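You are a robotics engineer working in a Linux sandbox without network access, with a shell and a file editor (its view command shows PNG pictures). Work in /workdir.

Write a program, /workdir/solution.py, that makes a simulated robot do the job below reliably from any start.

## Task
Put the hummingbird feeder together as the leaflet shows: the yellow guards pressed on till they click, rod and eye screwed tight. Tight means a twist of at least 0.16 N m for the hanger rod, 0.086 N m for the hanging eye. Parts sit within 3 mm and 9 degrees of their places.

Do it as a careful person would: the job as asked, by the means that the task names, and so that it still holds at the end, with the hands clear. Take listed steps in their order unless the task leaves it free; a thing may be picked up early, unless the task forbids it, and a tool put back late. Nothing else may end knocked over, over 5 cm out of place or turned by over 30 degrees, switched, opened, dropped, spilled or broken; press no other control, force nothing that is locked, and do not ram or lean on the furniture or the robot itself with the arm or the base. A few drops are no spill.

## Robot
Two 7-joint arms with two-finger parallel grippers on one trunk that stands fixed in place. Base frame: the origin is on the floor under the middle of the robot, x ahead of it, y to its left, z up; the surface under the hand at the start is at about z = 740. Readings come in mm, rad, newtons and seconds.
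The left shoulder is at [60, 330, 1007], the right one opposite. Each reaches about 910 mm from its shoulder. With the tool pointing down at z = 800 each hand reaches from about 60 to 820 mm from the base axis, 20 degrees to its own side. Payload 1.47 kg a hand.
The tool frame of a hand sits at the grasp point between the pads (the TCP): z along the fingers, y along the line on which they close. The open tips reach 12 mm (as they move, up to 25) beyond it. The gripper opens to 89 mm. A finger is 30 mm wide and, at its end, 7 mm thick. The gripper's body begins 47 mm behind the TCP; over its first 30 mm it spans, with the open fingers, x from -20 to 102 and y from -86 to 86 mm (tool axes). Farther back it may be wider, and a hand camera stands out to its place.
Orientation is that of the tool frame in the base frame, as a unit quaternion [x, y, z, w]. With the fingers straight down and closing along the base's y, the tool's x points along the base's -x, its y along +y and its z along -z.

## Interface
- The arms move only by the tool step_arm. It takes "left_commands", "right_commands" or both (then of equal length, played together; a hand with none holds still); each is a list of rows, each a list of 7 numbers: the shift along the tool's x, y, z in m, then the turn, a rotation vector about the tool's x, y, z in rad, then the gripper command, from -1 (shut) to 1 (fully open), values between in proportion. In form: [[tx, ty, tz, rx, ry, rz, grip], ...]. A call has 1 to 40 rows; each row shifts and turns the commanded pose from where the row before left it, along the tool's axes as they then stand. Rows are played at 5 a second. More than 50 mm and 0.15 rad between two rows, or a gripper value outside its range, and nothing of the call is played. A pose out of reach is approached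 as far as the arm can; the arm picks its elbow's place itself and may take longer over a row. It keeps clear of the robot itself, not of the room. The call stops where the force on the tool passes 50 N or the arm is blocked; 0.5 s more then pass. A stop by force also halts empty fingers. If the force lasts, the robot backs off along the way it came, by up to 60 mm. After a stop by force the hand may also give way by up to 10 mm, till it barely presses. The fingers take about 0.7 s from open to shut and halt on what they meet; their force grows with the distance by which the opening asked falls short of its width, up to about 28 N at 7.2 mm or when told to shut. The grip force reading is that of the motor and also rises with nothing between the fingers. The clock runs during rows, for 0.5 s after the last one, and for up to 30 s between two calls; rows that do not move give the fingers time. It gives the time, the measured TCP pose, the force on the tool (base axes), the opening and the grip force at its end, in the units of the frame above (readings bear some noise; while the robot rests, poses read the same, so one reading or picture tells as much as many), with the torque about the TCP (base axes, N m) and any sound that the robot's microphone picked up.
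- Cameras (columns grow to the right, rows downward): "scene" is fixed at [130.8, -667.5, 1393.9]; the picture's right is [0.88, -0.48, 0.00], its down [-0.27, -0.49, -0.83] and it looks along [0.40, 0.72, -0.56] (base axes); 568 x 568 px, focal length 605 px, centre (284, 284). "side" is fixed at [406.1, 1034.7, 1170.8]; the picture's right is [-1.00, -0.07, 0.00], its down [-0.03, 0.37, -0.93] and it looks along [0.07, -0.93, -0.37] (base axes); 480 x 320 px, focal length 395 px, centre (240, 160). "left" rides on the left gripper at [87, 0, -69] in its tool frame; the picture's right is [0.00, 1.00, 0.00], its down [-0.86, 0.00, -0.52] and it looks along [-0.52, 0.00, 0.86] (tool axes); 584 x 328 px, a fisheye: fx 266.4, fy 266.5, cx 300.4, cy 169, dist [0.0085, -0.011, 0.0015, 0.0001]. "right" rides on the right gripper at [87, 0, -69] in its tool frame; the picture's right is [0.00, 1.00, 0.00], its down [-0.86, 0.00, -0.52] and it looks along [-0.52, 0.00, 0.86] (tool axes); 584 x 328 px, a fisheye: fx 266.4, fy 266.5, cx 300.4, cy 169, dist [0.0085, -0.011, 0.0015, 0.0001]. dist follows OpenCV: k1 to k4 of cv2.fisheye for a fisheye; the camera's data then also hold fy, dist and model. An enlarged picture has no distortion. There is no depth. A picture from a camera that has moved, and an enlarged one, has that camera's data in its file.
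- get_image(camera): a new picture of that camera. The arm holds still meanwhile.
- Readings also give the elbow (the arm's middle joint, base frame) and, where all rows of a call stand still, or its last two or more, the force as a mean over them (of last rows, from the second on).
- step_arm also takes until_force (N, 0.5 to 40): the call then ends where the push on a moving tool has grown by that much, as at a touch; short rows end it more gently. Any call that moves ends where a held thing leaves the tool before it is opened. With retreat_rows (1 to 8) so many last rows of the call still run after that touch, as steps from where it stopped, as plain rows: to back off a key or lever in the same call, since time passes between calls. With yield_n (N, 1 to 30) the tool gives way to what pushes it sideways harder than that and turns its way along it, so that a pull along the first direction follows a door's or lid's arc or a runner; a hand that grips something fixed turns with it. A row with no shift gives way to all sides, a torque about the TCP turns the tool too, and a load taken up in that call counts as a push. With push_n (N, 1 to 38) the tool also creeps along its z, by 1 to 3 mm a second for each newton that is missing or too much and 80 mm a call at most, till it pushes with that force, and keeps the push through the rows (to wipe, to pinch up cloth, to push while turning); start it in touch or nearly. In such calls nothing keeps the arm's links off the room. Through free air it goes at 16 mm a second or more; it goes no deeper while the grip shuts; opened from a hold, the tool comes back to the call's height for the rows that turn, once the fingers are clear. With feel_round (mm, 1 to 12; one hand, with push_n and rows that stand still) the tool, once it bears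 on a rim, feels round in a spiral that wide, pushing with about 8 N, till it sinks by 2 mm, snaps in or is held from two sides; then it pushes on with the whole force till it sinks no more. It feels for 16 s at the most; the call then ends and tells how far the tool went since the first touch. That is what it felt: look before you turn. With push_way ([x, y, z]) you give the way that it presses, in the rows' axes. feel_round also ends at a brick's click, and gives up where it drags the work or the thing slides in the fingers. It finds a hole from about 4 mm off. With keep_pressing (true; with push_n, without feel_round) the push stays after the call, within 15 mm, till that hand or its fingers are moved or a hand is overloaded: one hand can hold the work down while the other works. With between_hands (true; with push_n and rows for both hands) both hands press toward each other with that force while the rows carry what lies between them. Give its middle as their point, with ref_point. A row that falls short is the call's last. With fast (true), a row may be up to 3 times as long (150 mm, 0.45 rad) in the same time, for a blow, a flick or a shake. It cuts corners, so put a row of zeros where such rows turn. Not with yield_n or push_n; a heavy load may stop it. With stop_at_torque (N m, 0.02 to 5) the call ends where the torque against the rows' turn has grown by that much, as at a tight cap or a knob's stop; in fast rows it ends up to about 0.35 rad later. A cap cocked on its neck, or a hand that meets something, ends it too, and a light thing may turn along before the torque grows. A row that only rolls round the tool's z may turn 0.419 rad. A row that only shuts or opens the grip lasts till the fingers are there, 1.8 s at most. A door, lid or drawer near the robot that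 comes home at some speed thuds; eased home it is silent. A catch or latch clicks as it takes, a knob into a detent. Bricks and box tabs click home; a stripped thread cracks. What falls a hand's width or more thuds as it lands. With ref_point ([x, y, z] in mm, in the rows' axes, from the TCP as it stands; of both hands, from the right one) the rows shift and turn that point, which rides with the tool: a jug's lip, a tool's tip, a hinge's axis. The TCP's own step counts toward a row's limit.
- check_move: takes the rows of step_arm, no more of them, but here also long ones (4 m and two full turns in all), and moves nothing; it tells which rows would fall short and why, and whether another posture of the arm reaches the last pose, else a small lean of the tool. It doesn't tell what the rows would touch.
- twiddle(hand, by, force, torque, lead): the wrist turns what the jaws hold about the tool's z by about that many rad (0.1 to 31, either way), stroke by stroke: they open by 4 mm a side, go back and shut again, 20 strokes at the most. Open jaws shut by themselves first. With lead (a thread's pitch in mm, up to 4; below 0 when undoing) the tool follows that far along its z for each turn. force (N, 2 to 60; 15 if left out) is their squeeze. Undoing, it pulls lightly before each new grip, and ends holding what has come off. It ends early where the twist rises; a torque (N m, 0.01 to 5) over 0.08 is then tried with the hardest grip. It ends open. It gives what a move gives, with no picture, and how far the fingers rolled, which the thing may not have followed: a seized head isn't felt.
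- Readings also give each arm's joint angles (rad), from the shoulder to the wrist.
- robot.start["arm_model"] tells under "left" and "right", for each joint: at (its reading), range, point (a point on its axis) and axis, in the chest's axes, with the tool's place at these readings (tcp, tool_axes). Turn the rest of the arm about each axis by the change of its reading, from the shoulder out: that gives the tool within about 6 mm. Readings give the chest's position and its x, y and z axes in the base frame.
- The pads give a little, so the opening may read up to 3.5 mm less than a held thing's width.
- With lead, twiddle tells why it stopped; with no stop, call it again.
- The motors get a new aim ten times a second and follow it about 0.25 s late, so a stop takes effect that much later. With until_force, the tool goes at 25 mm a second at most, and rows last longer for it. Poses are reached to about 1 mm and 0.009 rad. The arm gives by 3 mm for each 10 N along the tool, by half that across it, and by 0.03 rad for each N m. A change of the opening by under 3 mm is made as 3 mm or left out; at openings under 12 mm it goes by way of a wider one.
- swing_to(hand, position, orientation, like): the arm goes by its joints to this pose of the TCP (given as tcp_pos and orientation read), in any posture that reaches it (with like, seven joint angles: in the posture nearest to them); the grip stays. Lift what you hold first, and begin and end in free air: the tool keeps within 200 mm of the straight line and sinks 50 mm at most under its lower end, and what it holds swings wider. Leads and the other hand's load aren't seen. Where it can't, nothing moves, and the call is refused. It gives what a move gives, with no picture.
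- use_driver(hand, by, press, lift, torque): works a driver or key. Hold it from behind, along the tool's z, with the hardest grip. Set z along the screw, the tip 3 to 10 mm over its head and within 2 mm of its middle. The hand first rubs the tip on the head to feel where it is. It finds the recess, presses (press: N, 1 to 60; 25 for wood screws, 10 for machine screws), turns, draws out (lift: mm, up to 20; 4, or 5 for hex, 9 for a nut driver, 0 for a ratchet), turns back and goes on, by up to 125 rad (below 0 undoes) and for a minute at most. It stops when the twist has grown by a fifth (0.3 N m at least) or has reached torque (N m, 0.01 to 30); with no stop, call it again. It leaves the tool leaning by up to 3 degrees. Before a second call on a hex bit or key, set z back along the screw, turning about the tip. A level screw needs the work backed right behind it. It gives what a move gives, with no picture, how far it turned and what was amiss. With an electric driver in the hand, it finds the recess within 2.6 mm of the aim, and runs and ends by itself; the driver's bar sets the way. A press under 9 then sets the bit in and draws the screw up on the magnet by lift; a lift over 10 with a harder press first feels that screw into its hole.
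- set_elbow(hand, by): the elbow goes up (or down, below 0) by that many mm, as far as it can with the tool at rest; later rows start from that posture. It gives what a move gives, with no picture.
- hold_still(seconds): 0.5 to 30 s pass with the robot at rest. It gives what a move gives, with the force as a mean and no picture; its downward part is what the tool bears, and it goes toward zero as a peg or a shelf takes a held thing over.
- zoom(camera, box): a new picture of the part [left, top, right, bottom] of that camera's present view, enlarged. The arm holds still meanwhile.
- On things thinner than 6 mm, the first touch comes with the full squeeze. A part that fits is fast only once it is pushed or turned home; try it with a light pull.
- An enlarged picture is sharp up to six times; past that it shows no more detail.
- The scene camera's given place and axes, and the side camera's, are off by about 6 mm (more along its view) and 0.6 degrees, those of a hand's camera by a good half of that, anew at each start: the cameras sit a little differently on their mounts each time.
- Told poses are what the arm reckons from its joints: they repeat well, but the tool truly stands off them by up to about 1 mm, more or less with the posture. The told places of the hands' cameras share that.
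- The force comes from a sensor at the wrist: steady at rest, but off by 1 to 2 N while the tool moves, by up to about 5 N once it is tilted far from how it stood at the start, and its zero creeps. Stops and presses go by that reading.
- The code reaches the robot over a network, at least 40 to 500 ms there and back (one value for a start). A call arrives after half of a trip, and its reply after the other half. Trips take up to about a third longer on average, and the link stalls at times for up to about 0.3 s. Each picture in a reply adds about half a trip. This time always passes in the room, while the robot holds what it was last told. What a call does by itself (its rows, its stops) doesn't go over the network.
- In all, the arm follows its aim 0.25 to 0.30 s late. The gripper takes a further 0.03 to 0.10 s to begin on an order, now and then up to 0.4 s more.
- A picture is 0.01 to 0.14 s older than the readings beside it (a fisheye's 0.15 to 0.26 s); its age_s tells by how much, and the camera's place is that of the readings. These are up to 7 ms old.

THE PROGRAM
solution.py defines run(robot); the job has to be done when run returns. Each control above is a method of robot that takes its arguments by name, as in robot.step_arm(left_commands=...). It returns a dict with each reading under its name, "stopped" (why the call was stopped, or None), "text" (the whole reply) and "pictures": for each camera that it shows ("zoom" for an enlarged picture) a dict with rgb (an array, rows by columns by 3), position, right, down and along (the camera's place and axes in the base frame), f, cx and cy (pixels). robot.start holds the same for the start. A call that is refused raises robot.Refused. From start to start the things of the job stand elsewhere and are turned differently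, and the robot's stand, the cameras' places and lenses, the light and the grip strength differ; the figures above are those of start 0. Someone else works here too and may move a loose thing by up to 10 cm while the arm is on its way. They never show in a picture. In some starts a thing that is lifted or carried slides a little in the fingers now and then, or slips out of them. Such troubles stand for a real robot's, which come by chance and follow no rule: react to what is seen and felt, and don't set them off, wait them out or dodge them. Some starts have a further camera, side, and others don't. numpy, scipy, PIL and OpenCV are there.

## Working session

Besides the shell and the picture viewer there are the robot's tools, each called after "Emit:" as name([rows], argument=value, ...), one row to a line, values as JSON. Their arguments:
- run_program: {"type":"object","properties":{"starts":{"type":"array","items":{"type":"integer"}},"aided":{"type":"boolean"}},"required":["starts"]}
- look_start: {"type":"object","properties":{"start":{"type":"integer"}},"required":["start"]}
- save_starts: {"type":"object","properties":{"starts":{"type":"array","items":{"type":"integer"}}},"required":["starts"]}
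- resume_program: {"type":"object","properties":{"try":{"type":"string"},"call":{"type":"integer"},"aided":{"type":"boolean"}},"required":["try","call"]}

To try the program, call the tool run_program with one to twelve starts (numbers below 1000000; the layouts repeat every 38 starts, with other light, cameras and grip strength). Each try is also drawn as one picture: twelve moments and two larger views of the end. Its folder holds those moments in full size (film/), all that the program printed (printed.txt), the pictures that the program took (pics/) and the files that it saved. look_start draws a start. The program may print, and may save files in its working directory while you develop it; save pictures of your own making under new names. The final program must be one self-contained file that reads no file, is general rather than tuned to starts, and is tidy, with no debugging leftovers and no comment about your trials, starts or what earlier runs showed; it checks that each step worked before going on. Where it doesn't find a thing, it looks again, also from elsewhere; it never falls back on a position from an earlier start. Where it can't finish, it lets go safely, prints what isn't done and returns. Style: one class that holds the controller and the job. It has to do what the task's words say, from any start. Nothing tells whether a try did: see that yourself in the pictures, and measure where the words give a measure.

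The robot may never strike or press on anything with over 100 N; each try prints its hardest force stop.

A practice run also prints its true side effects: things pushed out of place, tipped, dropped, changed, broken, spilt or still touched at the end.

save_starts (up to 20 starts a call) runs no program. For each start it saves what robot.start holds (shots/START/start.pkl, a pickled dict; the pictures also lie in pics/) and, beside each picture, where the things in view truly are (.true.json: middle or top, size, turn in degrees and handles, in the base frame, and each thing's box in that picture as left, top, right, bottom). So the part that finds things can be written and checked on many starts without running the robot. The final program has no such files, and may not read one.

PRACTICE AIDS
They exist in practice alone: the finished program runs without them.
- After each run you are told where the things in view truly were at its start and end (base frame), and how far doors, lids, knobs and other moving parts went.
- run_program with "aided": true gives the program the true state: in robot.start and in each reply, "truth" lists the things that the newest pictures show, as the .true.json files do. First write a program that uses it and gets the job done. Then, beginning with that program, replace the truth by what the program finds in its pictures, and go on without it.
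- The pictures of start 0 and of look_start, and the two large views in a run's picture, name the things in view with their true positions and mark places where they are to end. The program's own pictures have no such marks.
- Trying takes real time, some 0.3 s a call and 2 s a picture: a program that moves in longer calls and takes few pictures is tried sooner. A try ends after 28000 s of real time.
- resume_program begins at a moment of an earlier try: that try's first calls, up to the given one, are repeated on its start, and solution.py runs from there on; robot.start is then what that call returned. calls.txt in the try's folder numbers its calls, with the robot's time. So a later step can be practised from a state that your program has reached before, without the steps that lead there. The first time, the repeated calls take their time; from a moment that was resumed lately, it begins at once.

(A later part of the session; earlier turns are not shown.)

```bash
cd /workdir; for s in 0 1 23 32; do grep "====" runs/015_start$s/log.txt | tail -1; done; grep -v "^ *[0-9]* [LR] t" runs/015_start0/log.txt | cut -c1-230 | sed -n 1,260p
```

```text
 ==== end call 1143 cpu 116 real 10295
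 ==== end call 520 cpu 74 real 2112
 ==== end call 344 cpu 124 real 1053
 ==== end call 512 cpu 59 real 1659
 ==== step 1 look_round () call 2 cpu 1 real 7
 > survey
  > scan right
   11 identify ['moat', 'rod'] True -> rod [ 527.87 -209.22   -0.  ] yaw 0 lean 0 q 0.75 rod [530.0, -210.0] y0.0 t0 z[  0. 129.]
   12 identify ['moat', 'rod'] True -> moat [ 453.25 -221.26   -0.  ] yaw 0 lean 0 q 0.64 moat [455.0, -222.0] y-100.0 t0 z[ 0. 24.]
   13 identify ['flower'] True -> flower [741.26   5.18  -0.  ] yaw 44 lean 0 q 0.68 flower [745.0, 6.0] y-46.0 t0 z[ 0. 10.]
   14 identify ['flower'] True -> flower [ 664.12 -328.57   -0.  ] yaw 53 lean 0 q 0.67 flower [667.0, -330.0] y-156.0 t0 z[ 0. 10.]
   15 identify ['basin'] True -> basin [612.49  76.18  -0.04] yaw -25 lean 0 q 0.57 basin [615.0, 76.0] y96.0 t0 z[ 0. 68.]
   16 identify ['flower'] True -> flower [ 644.2  -189.37   -0.  ] yaw -2 lean 0 q 0.76 flower [647.0, -190.0] y-33.0 t0 z[ 0. 10.]
   17 identify ['flower'] True -> flower [517.81 -67.2   -0.  ] yaw 10 lean 0 q 0.70 flower [520.0, -67.0] y-20.0 t0 z[ 0. 10.]
   18 identify ['perch', 'eye'] True -> eye [464.71  65.93  10.4 ] yaw 124 lean 90 q 0.70 
   19 identify ['perch', 'eye'] True -> perch [467.1  159.04   0.  ] yaw -132 lean 0 q 0.75 perch [460.0, 151.0] y-132.0 t0 z[ 0. 15.]
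   20 identify ['guard'] True -> guard [ 762.99 -187.47    0.11] yaw 0 lean 0 q 0.89 guard [767.0, -188.0] y157.0 t0 z[ 0. 14.]
   21 identify ['guard'] True -> guard [778.53 142.87   0.11] yaw -0 lean 0 q 0.57 guard [783.0, 145.0] y19.0 t0 z[ 0. 14.]
   22 identify ['guard'] True -> guard [650.87 -71.43   0.11] yaw 0 lean 0 q 0.81 guard [654.0, -71.0] y92.0 t0 z[ 0. 14.]
  > scan left
   26 identify ['cover'] True -> cover [638.85 302.58  -0.01] yaw 69 lean 0 q 0.82 cover [636.0, 305.0] y159.0 t0 z[ 0. 23.]
   27 identify ['perch', 'eye'] True -> perch [611.26 457.53  -0.  ] yaw 141 lean 0 q 0.62 perch [598.0, 468.0] y142.0 t0 z[ 0. 15.]
   28 identify ['perch', 'eye'] False -> perch [458.62 512.42  -0.71] yaw 20 lean 2 q 0.63 perch [467.0, 519.0] y20.0 t0 z[ 0. 15.]
   29 identify ['perch', 'eye'] True -> perch [462.09 360.08   0.  ] yaw -88 lean 0 q 0.50 perch [460.0, 349.0] y-88.0 t0 z[ 0. 15.]
  > scan left
   33 identify ['perch', 'eye'] True -> perch [610.96 455.87  -0.  ] yaw 141 lean 0 q 0.64 perch [598.0, 468.0] y142.0 t0 z[ 0. 15.]
   34 identify ['guard'] True -> guard [437.25   7.71   0.11] yaw 0 lean 0 q 0.83 guard [435.0, 10.0] y-48.0 t0 z[ 0. 14.]
    mat [ 400.62 -356.3 ] [828.39 514.59] -0.008544921875 missing [] strays []
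 ==== step 2 g ('left',) call 34 cpu 12 real 86
 > touch_mat left
    mount [(array([0., 0., 0.]), array([0., 0., 0.])), (array([0., 0., 0.]), array([0., 0., 0.]))] {'left': np.float64(746.0413601349978), 'right': 746.0}
 ==== step 3 g ('left',) call 38 cpu 12 real 98
 > calibrate left
  41 fit perch [467.27 160.07   0.  ] d [0.17 1.03 0.  ] yaw -132.0 (+0.1) lean 0.0 share 0.86 perch [460.0, 151.0] y-132.0 t0 z[ 0. 15.]
  43 fit perch [469.36 158.41   0.  ] d [ 2.26 -0.63 -0.  ] yaw -132.3 (-0.2) lean 0.0 share 0.84 perch [460.0, 151.0] y-132.0 t0 z[ 0. 15.]
  45 fit perch [470.93 158.52   0.  ] d [ 3.83 -0.52  0.  ] yaw -132.2 (-0.1) lean 0.0 share 0.90 perch [460.0, 151.0] y-132.0 t0 z[ 0. 15.]
  47 fit perch [473.3  160.64  -0.  ] d [ 6.2   1.59 -0.  ] yaw -132.2 (-0.1) lean 0.0 share 0.84 perch [460.0, 151.0] y-132.0 t0 z[ 0. 15.]
  49 fit perch [470.75 162.88   0.  ] d [ 3.65  3.84 -0.  ] yaw -131.9 (+0.1) lean 0.0 share 0.82 perch [460.0, 151.0] y-132.0 t0 z[ 0. 15.]
    mount [(array([-1.37,  2.86,  0.39]), array([ 0.28,  0.08, -0.32])), (array([0., 0., 0.]), array([0., 0., 0.]))] {'left': np.float64(746.0413601349978), 'right': 746.0}
 ==== step 4 g ('right',) call 49 cpu 13 real 128
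 > touch_mat right
    mount [(array([-1.37,  2.86,  0.39]), array([ 0.28,  0.08, -0.32])), (array([0., 0., 0.]), array([0., 0., 0.]))] {'left': np.float64(746.0413601349978), 'right': np.float64(745.3413601349979)}
 ==== step 5 g ('right',) call 55 cpu 13 real 146
 > calibrate right
  58 fit flower [522.46 -65.28  -0.  ] d [4.65 1.92 0.  ] yaw 10.1 (-0.1) lean 0.0 share 0.83 flower [520.0, -67.0] y-20.0 t0 z[ 0. 10.]
  62 fit flower [518.6  -65.11   0.  ] d [0.79 2.09 0.  ] yaw 10.4 (+0.1) lean 0.0 share 0.84 flower [520.0, -67.0] y-20.0 t0 z[ 0. 10.]
  64 fit flower [516.4 -68.   -0. ] d [-1.4 -0.8  0. ] yaw 10.1 (-0.2) lean 0.0 share 0.93 flower [520.0, -67.0] y-20.0 t0 z[ 0. 10.]
  66 fit flower [517.61 -71.21   0.  ] d [-0.19 -4.01  0.  ] yaw 10.3 (+0.0) lean 0.0 share 0.79 flower [520.0, -67.0] y-20.0 t0 z[ 0. 10.]
  68 fit flower [521.83 -71.45   0.  ] d [ 4.02 -4.25  0.  ] yaw 9.9 (-0.3) lean 0.0 share 0.88 flower [520.0, -67.0] y-20.0 t0 z[ 0. 10.]
    mount [(array([-1.37,  2.86,  0.39]), array([ 0.28,  0.08, -0.32])), (array([ 2.25, -1.88, -0.68]), array([ 0.23, -0.03,  0.01]))] {'left': np.float64(746.0413601349978), 'right': np.float64(745.3413601349979)}
 ==== step 6 look_round () call 68 cpu 14 real 178
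 > survey
  > scan right
   77 identify ['moat', 'rod'] True -> rod [ 530.53 -211.36   -0.  ] yaw 0 lean 0 q 0.84 rod [530.0, -210.0] y0.0 t0 z[  0. 129.]
   78 identify ['moat', 'rod'] True -> moat [ 455.91 -223.23   -0.  ] yaw -0 lean 0 q 0.80 moat [455.0, -222.0] y-100.0 t0 z[ 0. 24.]
   79 identify ['flower'] True -> flower [745.74   5.02   0.  ] yaw 45 lean 0 q 0.66 flower [745.0, 6.0] y-46.0 t0 z[ 0. 10.]
   80 identify ['flower'] True -> flower [ 667.57 -331.06    0.  ] yaw 53 lean 0 q 0.71 flower [667.0, -330.0] y-156.0 t0 z[ 0. 10.]
   81 identify ['basin'] True -> basin [616.07  75.99   0.03] yaw 23 lean 0 q 0.57 basin [615.0, 76.0] y96.0 t0 z[ 0. 68.]
   82 identify ['flower'] True -> flower [ 647.57 -191.21    0.  ] yaw -2 lean 0 q 0.79 flower [647.0, -190.0] y-33.0 t0 z[ 0. 10.]
   83 identify ['flower'] True -> flower [520.66 -68.44   0.  ] yaw 10 lean 0 q 0.73 flower [520.0, -67.0] y-20.0 t0 z[ 0. 10.]
   84 identify ['perch', 'eye'] True -> eye [467.32  65.05  10.5 ] yaw 124 lean 90 q 0.72 
   85 identify ['perch', 'eye'] True -> perch [469.65 158.79   0.  ] yaw -132 lean 0 q 0.77 perch [460.0, 151.0] y-132.0 t0 z[ 0. 15.]
   86 identify ['guard'] True -> guard [ 767.42 -189.15    0.11] yaw -0 lean 0 q 0.89 guard [767.0, -188.0] y157.0 t0 z[ 0. 14.]
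   87 identify ['guard'] True -> guard [783.57 143.72   0.11] yaw 0 lean 0 q 0.62 guard [783.0, 145.0] y19.0 t0 z[ 0. 14.]
   88 identify ['guard'] True -> guard [654.51 -72.38   0.11] yaw -0 lean 0 q 0.81 guard [654.0, -71.0] y92.0 t0 z[ 0. 14.]
  > scan left
   92 identify ['cover'] True -> cover [636.88 304.    -0.01] yaw 70 lean 0 q 0.83 cover [636.0, 305.0] y159.0 t0 z[ 0. 23.]
   93 identify ['perch', 'eye'] True -> perch [608.39 458.27  -0.  ] yaw 142 lean 0 q 0.64 perch [598.0, 468.0] y142.0 t0 z[ 0. 15.]
   94 identify ['perch', 'eye'] False -> perch [455.98 510.41   0.88] yaw 21 lean 3 q 0.69 perch [467.0, 519.0] y20.0 t0 z[ 0. 15.]
   95 identify ['perch', 'eye'] True -> perch [460.22 360.11   0.  ] yaw -87 lean 0 q 0.47 perch [460.0, 349.0] y-88.0 t0 z[ 0. 15.]
  > scan left
   99 identify ['guard'] True -> guard [436.54   8.82   0.11] yaw 0 lean 0 q 0.84 guard [435.0, 10.0] y-48.0 t0 z[ 0. 14.]
    mat [ 403.29 -358.63] [829.66 514.57] 0.050643093883991235 missing [] strays []
 ==== step 7 place_basin () call 99 cpu 22 real 250
 > shift flower@[521. -68.   0.]
  > pick plan(right flower cost 5.9 yaw 10 pitch 0 h0 -> [ 584. -269.   26.] yaw -38 pitch 0)
   > scan right
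   104 fit flower [519.95 -68.04  -0.  ] d [-0.71  0.4  -0.  ] yaw 10.1 (-0.2) lean 0.0 share 0.85 flower [520.0, -67.0] y-20.0 t0 z[ 0. 10.]
  > set_down plan(right flower cost 5.9 yaw 10 pitch 0 h0 -> [ 584. -269.   26.] yaw -38 pitch 0)
   113 identify ['flower'] True -> flower [ 583.9  -269.42   -0.  ] yaw 22 lean 0 q 0.74 flower [584.0, -268.0] y-69.0 t0 z[ 0. 10.]
 > shift eye@[467.  65.  11.]
  > pick plan(left eye cost 17.5 yaw -146 pitch 42 h1 -> [481. 237.  30.] yaw -12 pitch -30)
   > scan left
   118 fit eye [467.61  66.83  10.45] d [ 0.29  1.78 -0.06] yaw 124.5 (+0.2) lean 90.1 share 0.91 
  > set_down plan(left eye cost 17.5 yaw -146 pitch 42 h1 -> [481. 237.  30.] yaw -12 pitch -30)
   127 identify ['eye'] True -> eye [471.25 238.07   0.11] yaw 76 lean 0 q 0.66 
 > shift basin@[616.  76.   0.] .
  > pick plan(left basin cost 2.1 yaw -22 pitch -0 h0 -> [553.   1.  65.] yaw -34 pitch -0)
   > scan left
   131 fit basin [615.98  75.77   0.04] d [-0.09 -0.21  0.  ] yaw 22.5 (-0.0) lean 0.0 share 0.59 basin [615.0, 76.0] y96.0 t0 z[ 0. 68.]
  > set_down plan(left basin cost 2.1 yaw -23 pitch -0 h0 -> [553.   1.  65.] yaw -34 pitch -0)
   140 identify ['basin'] True -> basin [553.79  -0.27  -0.  ] yaw 0 lean 0 q 0.69 basin [553.0, 1.0] y85.0 t0 z[ 0. 68.]
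 ==== step 8 add ('cover', 1) call 140 cpu 29 real 380
 > pick plan(left cover cost 2.8 yaw -5 pitch 0 h0 -> [554.  -0.  68.] yaw -30 pitch 0)
  > scan left
  144 fit cover [636.85 305.19  -0.01] d [-0.03  1.19 -0.  ] yaw 69.7 (+0.1) lean 0.0 share 0.75 cover [636.0, 305.0] y159.0 t0 z[ 0. 23.]
 > put_on left .
  150 fit cover [619.48 113.71  81.2 ] d [0.02 0.19 0.01] yaw 45.2 (+0.0) lean 0.4 share 0.81 cover [618.0, 114.0] y135.0 t0 z[ 81. 105.]
  151 fit feeder [552.42  -1.08  -0.  ] d [-1.37 -0.82 -0.  ] yaw 45.0 (-0.0) lean 0.0 share 0.68 basin [553.0, 1.0] y85.0 t0 z[ 0. 68.]
  159 fit cover [618.03 113.17  80.97] d [-0.35  0.15 -0.03] yaw 45.0 (-0.2) lean 0.5 share 0.72 cover [617.0, 113.0] y135.0 t0 z[ 80. 105.]
  160 fit feeder [553.72  -0.47  -0.  ] d [1.3  0.61 0.  ] yaw 45.0 (-0.0) lean 0.0 share 0.70 basin [553.0, 1.0] y85.0 t0 z[ 0. 68.]
 > check_seat left cover@[554.  -0.  36.]
  168 fit feeder [554.62  -1.05   0.  ] d [ 0.9  -0.58  0.  ] yaw 44.9 (-0.1) lean 0.0 share 0.81 cover [553.0, -1.0] y135.0 t0 z[36. 60.] | basin [553.0, 0.0] y85.0 t0 z[ 0. 68.]
  169 fit cover [554.51  -1.19  35.7 ] d [-0.11 -0.13 -0.  ] yaw 45.0 (+0.1) lean 0.0 share 0.79 cover [553.0, -1.0] y135.0 t0 z[36. 60.] | basin [553.0, 0.0] y85.0 t0 z[ 0. 68.]
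 ==== step 9 add ('flower', 1) call 169 cpu 31 real 467
 > pick plan(right flower cost 3.2 yaw -7 pitch 0 h0 -> [521. -34.  66.] yaw 45 pitch -0)
  > scan right
  173 fit flower [ 667.15 -331.06   -0.  ] d [-0.42 -0.   -0.  ] yaw 53.9 (+0.6) lean 0.0 share 0.84 flower [667.0, -330.0] y-156.0 t0 z[ 0. 10.]
 > put_on right .
  179 fit flower [509.08 -48.28  73.19] d [ 0.18 -1.01 -0.01] yaw 105.1 (+0.1) lean 0.7 share 0.82 flower [509.0, -47.0] y-105.0 t1 z[73. 83.]
  180 fit feeder [552.91  -1.84  -0.  ] d [-1.71 -0.79 -0.  ] yaw 45.2 (+0.4) lean 0.0 share 0.67 cover [553.0, -1.0] y135.0 t0 z[36. 60.] | basin [553.0, 0.0] y85.0 t0 z[ 0. 68.]
 > check_seat right flower@[520. -35.  40.]
  188 fit feeder [552.95  -2.17  -0.  ] d [ 0.04 -0.33 -0.  ] yaw 44.8 (-0.5) lean 0.0 share 0.85 cover [553.0, -1.0] y135.0 t0 z[36. 60.] | basin [553.0, 0.0] y85.0 t0 z[ 0. 68.]
  189 fit flower [519.19 -35.53  39.7 ] d [-0.4  -0.27  0.  ] yaw 105.0 (+0.2) lean 0.0 share 0.94 flower [519.0, -34.0] y-105.0 t0 z[40. 50.]
 ==== step 10 add ('flower', 2) call 189 cpu 32 real 520
 > pick plan(right flower cost 3.5 yaw -38 pitch 0 h0 -> [586. -36.  66.] yaw -15 pitch -0)
  > scan right
  192 fit flower [ 584.04 -269.51   -0.  ] d [ 0.14 -0.09 -0.  ] yaw 21.5 (-0.2) lean 0.0 share 0.80 flower [584.0, -268.0] y-69.0 t0 z[ 0. 10.]
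 > put_on right .
  198 fit flower [568.48 -31.95  79.79] d [-0.72 -0.83 -0.01] yaw 44.5 (-0.0) lean 0.5 share 0.82 flower [569.0, -31.0] y-46.0 t1 z[80. 90.]
  199 fit feeder [552.93  -2.23  -0.  ] d [-0.02 -0.06 -0.  ] yaw 44.7 (-0.1) lean 0.0 share 0.69 cover [553.0, -1.0] y135.0 t0 z[36. 60.] | basin [553.0, 0.0] y85.0 t0 z[ 0. 68.]
 > check_seat right flower@[586. -36.  40.]
  207 fit feeder [553.27  -2.08  -0.  ] d [ 0.34  0.15 -0.  ] yaw 45.1 (+0.4) lean 0.0 share 0.65 cover [553.0, -1.0] y135.0 t0 z[36. 60.] | basin [553.0, 0.0] y85.0 t0 z[ 0. 68.]
  208 fit flower [586.36 -34.86  39.7 ] d [-0.19  0.4   0.  ] yaw 44.5 (-0.5) lean 0.0 share 0.91 flower [587.0, -34.0] y-46.0 t0 z[40. 50.]
 ==== step 11 add ('flower', 3) call 208 cpu 34 real 570
 > pick plan(right flower cost 3.8 yaw -2 pitch 0 h0 -> [586.  31.  66.] yaw 45 pitch -0)
  > scan right
  211 fit flower [ 647.21 -191.19   -0.  ] d [-0.36  0.02 -0.  ] yaw -2.6 (-0.3) lean 0.0 share 0.84 flower [647.0, -190.0] y-33.0 t0 z[ 0. 10.]
 > put_on right .
  217 fit flower [573.78  17.17  80.39] d [-0.6  -1.42 -0.01] yaw 44.9 (+0.0) lean 0.4 share 0.84 flower [574.0, 18.0] y15.0 t0 z[80. 91.] | basin [553.0, 0.0] y85.0 t0 z[ 0. 68.] | cover [553.0, -1.0] y135.0 t0 z[36. 60.]
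  218 fit feeder [552.69  -2.09  -0.  ] d [-0.58 -0.01 -0.  ] yaw 44.8 (-0.2) lean 0.0 share 0.73 cover [553.0, -1.0] y135.0 t0 z[36. 60.] | basin [553.0, 0.0] y85.0 t0 z[ 0. 68.] | flower [574.0, 18.0] y15.0 t0 z[80. 91.]
 > check_seat right flower@[586.  31.  40.]
  226 fit feeder [553.34  -1.88  -0.  ] d [ 0.65  0.21 -0.  ] yaw 44.8 (+0.0) lean 0.0 share 0.67 cover [553.0, -1.0] y135.0 t0 z[36. 60.] | basin [553.0, 0.0] y85.0 t0 z[ 0. 68.]
  227 fit flower [586.42  31.3   39.7 ] d [-0.24  0.03  0.  ] yaw 44.8 (-0.0) lean 0.0 share 0.92 flower [587.0, 33.0] y15.0 t0 z[40. 50.]
 ==== step 12 add ('flower', 4) call 227 cpu 35 real 619
 > shift flower@[746.   5.   0.]
  > pick plan(left flower cost 10.2 yaw -15 pitch 15 h0 -> [579. 212.  29.] yaw -13 pitch 15)
   > scan left
   234 fit flower [745.71   6.02   0.  ] d [-0.04  1.01  0.  ] yaw 44.3 (-0.5) lean 0.0 share 0.90 flower [745.0, 6.0] y-46.0 t0 z[ 0. 10.]
  > set_down plan(left flower cost 10.2 yaw -16 pitch 15 h0 -> [579. 212.  29.] yaw -13 pitch 15)
   243 identify ['flower'] True -> flower [582.79 211.12   0.  ] yaw 47 lean 0 q 0.81 flower [582.0, 211.0] y-44.0 t0 z[ 0. 10.]
 > pick plan(left flower cost 3.5 yaw -13 pitch 0 h0 -> [520.  31.  66.] yaw -15 pitch -0)
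  > scan left
  246 fit flower [582.5  210.95   0.  ] d [-0.29 -0.18  0.  ] yaw 46.8 (-0.1) lean 0.0 share 0.89 flower [582.0, 211.0] y-44.0 t0 z[ 0. 10.]
 > put_on left .
  252 fit flower [502.88  35.48  73.71] d [-0.03  0.12  0.01] yaw 45.1 (+0.0) lean 0.0 share 0.88 flower [502.0, 35.0] y-45.0 t0 z[74. 84.]
  253 fit feeder [553.99  -0.69  -0.  ] d [0.66 1.19 0.  ] yaw 45.1 (+0.2) lean 0.0 share 0.80 cover [553.0, -1.0] y135.0 t0 z[36. 60.] | basin [553.0, 0.0] y85.0 t0 z[ 0. 68.]
 > check_seat left flower@[521.  33.  40.]
  260 fit feeder [554.51  -0.83  -0.  ] d [ 0.52 -0.14  0.  ] yaw 45.0 (-0.1) lean 0.0 share 0.77 cover [553.0, -1.0] y135.0 t0 z[36. 60.] | basin [553.0, 0.0] y85.0 t0 z[ 0. 68.]
  261 fit flower [520.94  32.2   39.7 ] d [-0.33 -0.2   0.  ] yaw 45.0 (+0.0) lean 0.0 share 0.86 flower [520.0, 32.0] y-45.0 t0 z[40. 50.]
 ==== step 13 add ('guard', 1) call 261 cpu 37 real 710
 > shift guard@[784. 144.   0.]
  > pick plan(left guard cost 8.2 yaw 0 pitch 15 h0 -> [607. 183.  31.] yaw -15 pitch 15)
   > scan left
   265 fit guard [783.72 144.99   0.11] d [0.15 1.28 0.  ] yaw 0.0 (-0.0) lean 0.0 share 1.00 guard [783.0, 145.0] y19.0 t0 z[ 0. 14.]
  > set_down plan(left guard cost 8.2 yaw 0 pitch 15 h0 -> [607. 183.  31.] yaw -15 pitch 15)
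   274 identify ['guard'] True -> guard [613.93 181.2    0.11] yaw 0 lean 0 q 0.88 guard [613.0, 182.0] y4.0 t0 z[ 0. 14.]
 > pick plan(left guard cost 3.0 yaw -15 pitch 0 h0 -> [521.  32.  77.] yaw -30 pitch -0)
  > scan left
  277 fit guard [613.84 181.55   0.11] d [-0.09  0.35  0.  ] yaw 0.0 (-0.0) lean 0.0 share 0.99 guard [613.0, 182.0] y4.0 t0 z[ 0. 14.]
 > put_on left .
  283 fit guard [507.96  40.16  73.71] d [0.17 0.23 0.  ] yaw -15.1 (-0.0) lean 0.4 share 0.85 guard [507.0, 40.0] y-11.0 t0 z[74. 88.] | flower [520.0, 32.0] y-45.0 t0 z[40. 50.]
  284 fit feeder [554.76  -0.79  -0.  ] d [0.25 0.04 0.  ] yaw 44.9 (-0.1) lean 0.0 share 0.69 cover [553.0, -1.0] y135.0 t0 z[36. 60.] | basin [553.0, 0.0] y85.0 t0 z[ 0. 68.]
 > check_seat left guard@[522.  33.  50.]
  292 fit feeder [554.67  -1.01  -0.  ] d [-0.09 -0.22  0.  ] yaw 45.3 (+0.5) lean 0.0 share 0.74 cover [553.0, -1.0] y135.0 t0 z[36. 60.] | basin [553.0, 0.0] y85.0 t0 z[ 0. 68.]
  293 fit guard [520.76  32.4   49.7 ] d [-0.48  0.38  0.  ] yaw -14.7 (-0.0) lean 0.0 share 0.90 guard [521.0, 32.0] y-11.0 t0 z[52. 66.] | flower [520.0, 32.0] y-45.0 t0 z[40. 50.]
 > click guard@[521.  32.  50.]
 ==== step 14 add ('guard', 2) call 301 cpu 42 real 850
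 > pick plan(left guard cost 4.0 yaw 0 pitch 0 h0 -> [588.  32.  77.] yaw 45 pitch -0)
  > scan left
  307 fit guard [435.96   9.48   0.11] d [-0.57  0.66  0.  ] yaw -0.0 (-0.0) lean 0.0 share 1.00 guard [435.0, 10.0] y-48.0 t0 z[ 0. 14.]
 > put_on left .
  313 fit guard [577.23  20.11  73.82] d [-0.08 -1.1   0.01] yaw 45.4 (+0.0) lean 0.2 share 0.85 guard [577.0, 21.0] y-3.0 t0 z[74. 89.] | flower [587.0, 32.0] y15.0 t0 z[40. 50.]
  314 fit feeder [554.73  -1.45  -0.  ] d [ 0.06 -0.43  0.  ] yaw 45.2 (-0.2) lean 0.0 share 0.66 cover [554.0, -1.0] y135.0 t0 z[36. 60.] | basin [553.0, -1.0] y84.0 t0 z[ 0. 68.]
 > check_seat left guard@[588.  32.  50.]
  322 fit feeder [554.55  -1.45  -0.  ] d [-0.18 -0.01 -0.  ] yaw 45.1 (-0.1) lean 0.0 share 0.63 cover [554.0, -1.0] y135.0 t0 z[36. 60.] | basin [553.0, -1.0] y84.0 t0 z[ 0. 68.]
  323 fit guard [587.12  31.08  49.7 ] d [-0.62 -0.75  0.  ] yaw 45.1 (-0.0) lean 0.0 share 0.87 flower [587.0, 32.0] y15.0 t0 z[40. 50.] | guard [587.0, 32.0] y-3.0 t0 z[52. 66.]
 > click guard@[588.  32.  50.]
 ==== step 15 add ('guard', 3) call 332 cpu 44 real 967
 > pick plan(right guard cost 3.2 yaw -30 pitch 0 h0 -> [521. -35.  77.] yaw 45 pitch -0)
  > scan right
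  339 fit guard [654.37 -72.36   0.11] d [-0.14  0.02  0.  ] yaw -0.0 (+0.0) lean 0.0 share 1.00 guard [654.0, -71.0] y92.0 t0 z[ 0. 14.]
 > put_on right .
  345 fit guard [511.04 -47.87  74.21] d [-0.05 -1.41  0.  ] yaw 75.2 (+0.0) lean 0.3 share 0.94 guard [511.0, -47.0] y167.0 t0 z[74. 88.] | flower [520.0, -33.0] y-105.0 t0 z[40. 50.]
  346 fit feeder [553.9   -1.56  -0.  ] d [-0.66 -0.11 -0.  ] yaw 44.5 (-0.5) lean 0.0 share 0.87 basin [554.0, -1.0] y84.0 t0 z[ 0. 68.] | cover [554.0, -1.0] y134.0 t0 z[36. 60.]
 > check_seat right guard@[520. -35.  50.]
  354 fit feeder [553.13  -2.33  -0.  ] d [-0.77 -0.76 -0.  ] yaw 44.6 (+0.1) lean 0.0 share 0.73 cover [553.0, -1.0] y134.0 t0 z[36. 60.] | basin [554.0, -1.0] y84.0 t0 z[ 0. 68.]
  355 fit guard [518.83 -36.16  49.7 ] d [-0.86 -0.8   0.  ] yaw 74.6 (-0.0) lean 0.0 share 0.88 flower [519.0, -34.0] y-105.0 t0 z[40. 50.] | guard [520.0, -34.0] y167.0 t0 z[52. 66.]
 > click guard@[520. -35.  50.]
 ==== step 16 add ('guard', 4) call 365 cpu 46 real 1110
 > shift guard@[ 767. -189.    0.]
  > pick plan(right guard cost 7.9 yaw 15 pitch 15 h0 -> [ 612. -174.   31.] yaw -75 pitch 15)
   > scan right
   369 fit guard [ 767.53 -189.01    0.11] d [ 0.11  0.15 -0.  ] yaw -0.0 (-0.0) lean 0.0 share 0.98 guard [767.0, -188.0] y157.0 t0 z[ 0. 14.]
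  > set_down plan(right guard cost 7.9 yaw 15 pitch 15 h0 -> [ 612. -174.   31.] yaw -75 pitch 15)
   378 identify ['guard'] True -> guard [ 613.92 -179.31    0.11] yaw -0 lean 0 q 0.89 guard [614.0, -178.0] y68.0 t0 z[ 0. 14.]
 > pick plan(right guard cost 3.0 yaw 15 pitch 0 h0 -> [586. -36.  77.] yaw -30 pitch -0)
  > scan right
  381 fit guard [ 614.27 -178.93    0.11] d [0.35 0.38 0.  ] yaw -0.0 (-0.0) lean 0.0 share 0.99 guard [614.0, -178.0] y68.0 t0 z[ 0. 14.]
 > put_on right .
  387 fit guard [573.58 -29.67  76.91] d [ 0.28 -1.54  0.  ] yaw -45.0 (+0.0) lean 0.8 share 0.98 guard [573.0, -28.0] y24.0 t0 z[77. 91.] | flower [587.0, -34.0] y-46.0 t0 z[40. 50.]
  388 fit feeder [553.86  -1.73  -0.  ] d [ 0.73  0.6  -0.  ] yaw 44.3 (-0.4) lean 0.0 share 0.70 cover [554.0, -1.0] y134.0 t0 z[36. 60.] | basin [554.0, 0.0] y84.0 t0 z[ 0. 68.]
 > check_seat right guard@[587. -35.  50.]
  394 fit feeder [553.87  -1.65  -0.  ] d [ 0.01  0.07 -0.  ] yaw 44.3 (-0.0) lean 0.0 share 0.59 basin [554.0, 0.0] y84.0 t0 z[ 0. 68.] | cover [554.0, 0.0] y134.0 t0 z[36. 60.]
  395 fit guard [585.84 -34.68  49.7 ] d [-0.85  0.63  0.  ] yaw -45.7 (-0.0) lean 0.0 share 0.97 guard [586.0, -34.0] y23.0 t0 z[52. 66.] | flower [587.0, -34.0] y-46.0 t0 z[40. 50.]
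 > click guard@[587. -35.  50.]
 ==== step 17 add ('perch', 1) call 405 cpu 51 real 1280
 > pick plan(left perch cost 4.3 yaw 48 pitch 0 h0 -> [495.  58.  67.] yaw -46 pitch -0)
  > scan left
  410 fit perch [469.84 160.74   0.  ] d [0.2  1.95 0.  ] yaw -132.4 (-0.3) lean 0.0 share 0.87 perch [460.0, 151.0] y-132.0 t0 z[ 0. 15.]
 > put_on left .
  416 fit perch [490.1   65.12  69.01] d [ 0.97  0.26 -0.  ] yaw 134.7 (+0.0) lean 0.5 share 0.95 perch [480.0, 74.0] y135.0 t0 z[69. 84.]
  417 fit feeder [555.29   0.35  -0.  ] d [ 1.42  2.01 -0.  ] yaw 44.7 (+0.4) lean 0.0 share 0.93 basin [555.0, 0.0] y85.0 t0 z[ 0. 68.] | cover [554.0, 0.0] y135.0 t0 z[36. 60.]
 > check_seat left perch@[500.  56.  40.]
  423 fit feeder [555.67   0.11  -0.  ] d [ 0.37 -0.24 -0.  ] yaw 44.5 (-0.1) lean 0.0 share 0.76 basin [555.0, 0.0] y85.0 t0 z[ 0. 68.] | cover [555.0, 0.0] y134.0 t0 z[36. 60.]
  424 fit perch [501.02  55.27  39.7 ] d [ 0.07 -0.43  0.  ] yaw 134.7 (+0.2) lean 0.0 share 0.82 perch [491.0, 65.0] y135.0 t0 z[40. 55.] | guard [522.0, 34.0] y-11.0 t0 z[50. 65.]
 ==== step 18 add ('perch', 2) call 424 cpu 52 real 1351
 > pick plan(left perch cost 4.4 yaw -87 pitch -0 h0 -> [616.  59.  67.] yaw 45 pitch -0)
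  > scan left
  427 fit perch [460.3  361.34   0.  ] d [0.08 1.23 0.  ] yaw -87.4 (+0.1) lean 0.0 share 0.93 perch [460.0, 349.0] y-88.0 t0 z[ 0. 15.]
 > put_on left .
  433 fit perch [601.19  43.12  74.7 ] d [-0.17 -0.85  0.01] yaw 44.9 (+0.0) lean 0.2 share 0.75 perch [610.0, 53.0] y44.0 t0 z[75. 90.] | flower [588.0, 33.0] y14.0 t0 z[40. 50.] | guard [588.0, 33.0] y-3.0 t0 z[50. 65.]
  434 fit feeder [555.63  -0.42  -0.  ] d [-0.03 -0.54  0.  ] yaw 44.6 (+0.1) lean 0.0 share 0.75 basin [555.0, 0.0] y85.0 t0 z[ 0. 68.] | cover [555.0, 0.0] y134.0 t0 z[36. 60.]
 > check_seat left perch@[611.  54.  40.]
  442 fit feeder [555.52  -0.64  -0.  ] d [-0.11 -0.21 -0.  ] yaw 44.7 (+0.1) lean 0.0 share 0.55 basin [555.0, 0.0] y85.0 t0 z[ 0. 68.] | cover [555.0, 0.0] y134.0 t0 z[36. 60.]
  443 fit perch [611.12  53.63  39.7 ] d [ 0.15 -0.59  0.  ] yaw 44.8 (+0.1) lean 0.0 share 0.82 perch [619.0, 63.0] y45.0 t0 z[40. 55.]
 ==== step 19 add ('perch', 3) call 443 cpu 53 real 1428
 > pick plan(left perch cost 5.5 yaw -38 pitch 0 h0 -> [496. -60.  67.] yaw 45 pitch -0)
  > scan left
  446 fit perch [608.97 459.95  -0.  ] d [0.58 1.68 0.  ] yaw 141.6 (-0.1) lean 0.0 share 0.91 perch [598.0, 468.0] y142.0 t0 z[ 0. 15.]
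 > put_on left .
  452 fit perch [490.05 -67.15  67.5 ] d [-0.62 -1.17 -0.  ] yaw -135.1 (+0.1) lean 0.2 share 0.88 perch [480.0, -76.0] y-135.0 t0 z[68. 83.]
  453 fit feeder [554.6   -0.19  -0.  ] d [-0.92  0.45 -0.  ] yaw 44.8 (+0.1) lean 0.0 share 0.97 basin [555.0, 0.0] y85.0 t0 z[ 0. 68.] | cover [555.0, 0.0] y134.0 t0 z[36. 60.]
 > check_seat left perch@[499. -55.  40.]
  463 fit feeder [554.93  -0.04  -0.  ] d [ 0.33  0.14 -0.  ] yaw 44.7 (-0.1) lean 0.0 share 0.66 basin [555.0, 0.0] y85.0 t0 z[ 0. 68.] | cover [554.0, 0.0] y134.0 t0 z[36. 60.]
  464 fit perch [499.28 -55.08  39.7 ] d [-0.19 -0.19  0.  ] yaw -135.4 (-0.0) lean 0.0 share 0.83 perch [489.0, -64.0] y-135.0 t0 z[40. 55.]
 ==== step 20 add ('perch', 4) call 464 cpu 55 real 1506
 > shift perch@[456. 510.   1.]
  > pick plan(left perch cost 5.0 yaw 21 pitch 0 h0 -> [576. 223.  29.] yaw -58 pitch -0)
   > scan left
   467 fit perch [455.72 514.61   0.84] d [-0.26  4.19 -0.05] yaw 20.4 (-0.8) lean 2.0 share 0.79 perch [467.0, 519.0] y20.0 t0 z[ 0. 15.]
  > set_down plan(left perch cost 5.0 yaw 20 pitch 0 h0 -> [576. 223.  29.] yaw -58 pitch -0)
   476 identify ['perch'] True -> perch [576.89 221.99   0.  ] yaw -57 lean 0 q 0.86 perch [583.0, 211.0] y-58.0 t0 z[ 0. 15.]
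 > pick plan(left perch cost 5.8 yaw -57 pitch -0 h0 -> [613. -58.  67.] yaw -45 pitch -0)
  > scan left
  479 fit perch [576.72 222.13   0.  ] d [-0.17  0.14  0.  ] yaw -57.5 (-0.0) lean 0.0 share 0.93 perch [583.0, 211.0] y-58.0 t0 z[ 0. 15.]
 > put_on left .
  485 fit perch [599.59 -44.31  75.41] d [0.48 0.3  0.  ] yaw -45.3 (+0.1) lean 0.3 share 0.71 perch [607.0, -54.0] y-46.0 t0 z[75. 90.] | flower [587.0, -34.0] y-46.0 t0 z[40. 50.] | guard [587.0, -34.0] y23.0 t0 z[50. 65.]
  486 fit feeder [555.21  -0.31  -0.  ] d [ 0.28 -0.27  0.  ] yaw 44.8 (+0.1) lean 0.0 share 0.74 basin [555.0, 0.0] y85.0 t0 z[ 0. 68.] | cover [554.0, 0.0] y134.0 t0 z[36. 60.]
 > check_seat left perch@[610. -56.  40.]
  494 fit feeder [554.78  -0.17  -0.  ] d [-0.43  0.15  0.  ] yaw 45.0 (+0.2) lean 0.0 share 0.61 basin [555.0, 0.0] y85.0 t0 z[ 0. 68.] | cover [554.0, 0.0] y134.0 t0 z[36. 60.]
  495 fit perch [609.82 -55.63  39.7 ] d [-0.14 -0.34  0.  ] yaw -45.3 (-0.3) lean 0.0 share 0.78 perch [618.0, -65.0] y-46.0 t0 z[40. 55.]
 ==== step 21 screw_on ('rod',) call 495 cpu 58 real 1629
 > pick plan(right rod cost 2.5 yaw 0 pitch 0 h0 -> [555.  -0. 179.] yaw 135 pitch 0)
  > scan right
   502 identify ['eye'] nothing [693.24 121.2    0.  ]
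  503 fit rod [ 529.61 -211.11   -0.  ] d [-0.91  0.25  0.  ] yaw 0.0 (-0.0) lean 0.0 share 0.74 rod [530.0, -210.0] y0.0 t0 z[  0. 129.]
 > put_on right .
  509 fit rod [566.58 -12.66  82.1 ] d [ 0.4  -1.36 -0.  ] yaw 135.1 (+0.0) lean 0.1 share 0.85 rod [566.0, -11.0] y135.0 t1 z[ 82. 212.] | basin [555.0, 0.0] y85.0 t0 z[ 0. 68.] | cover [554.0, 0.0] y134.0 t0 z[36. 60.]
  510 fit feeder [554.07  -0.61  -0.  ] d [-0.71 -0.44  0.  ] yaw 44.4 (-0.6) lean 0.0 share 0.83 cover [554.0, 0.0] y134.0 t0 z[36. 60.] | basin [555.0, 0.0] y85.0 t0 z[ 0. 68.] | rod [566.0, -11.0] y135.0 t1 z[ 82. 212.]
 > screw_down rod@[554.  -1.  56.]
  520 fit feeder [555.31  -1.15  -0.  ] d [ 1.24 -0.54  0.  ] yaw 42.7 (-1.7) lean 0.0 share 0.77 cover [555.0, 0.0] y133.0 t0 z[36. 60.] | basin [556.0, 0.0] y83.0 t0 z[ 0. 68.] | rod [556.0, 0.0] y-99.0 t0 z[ 63. 192.]
 > tighten right rod@[555.  -1.  56.]
  > hold_feeder left
```

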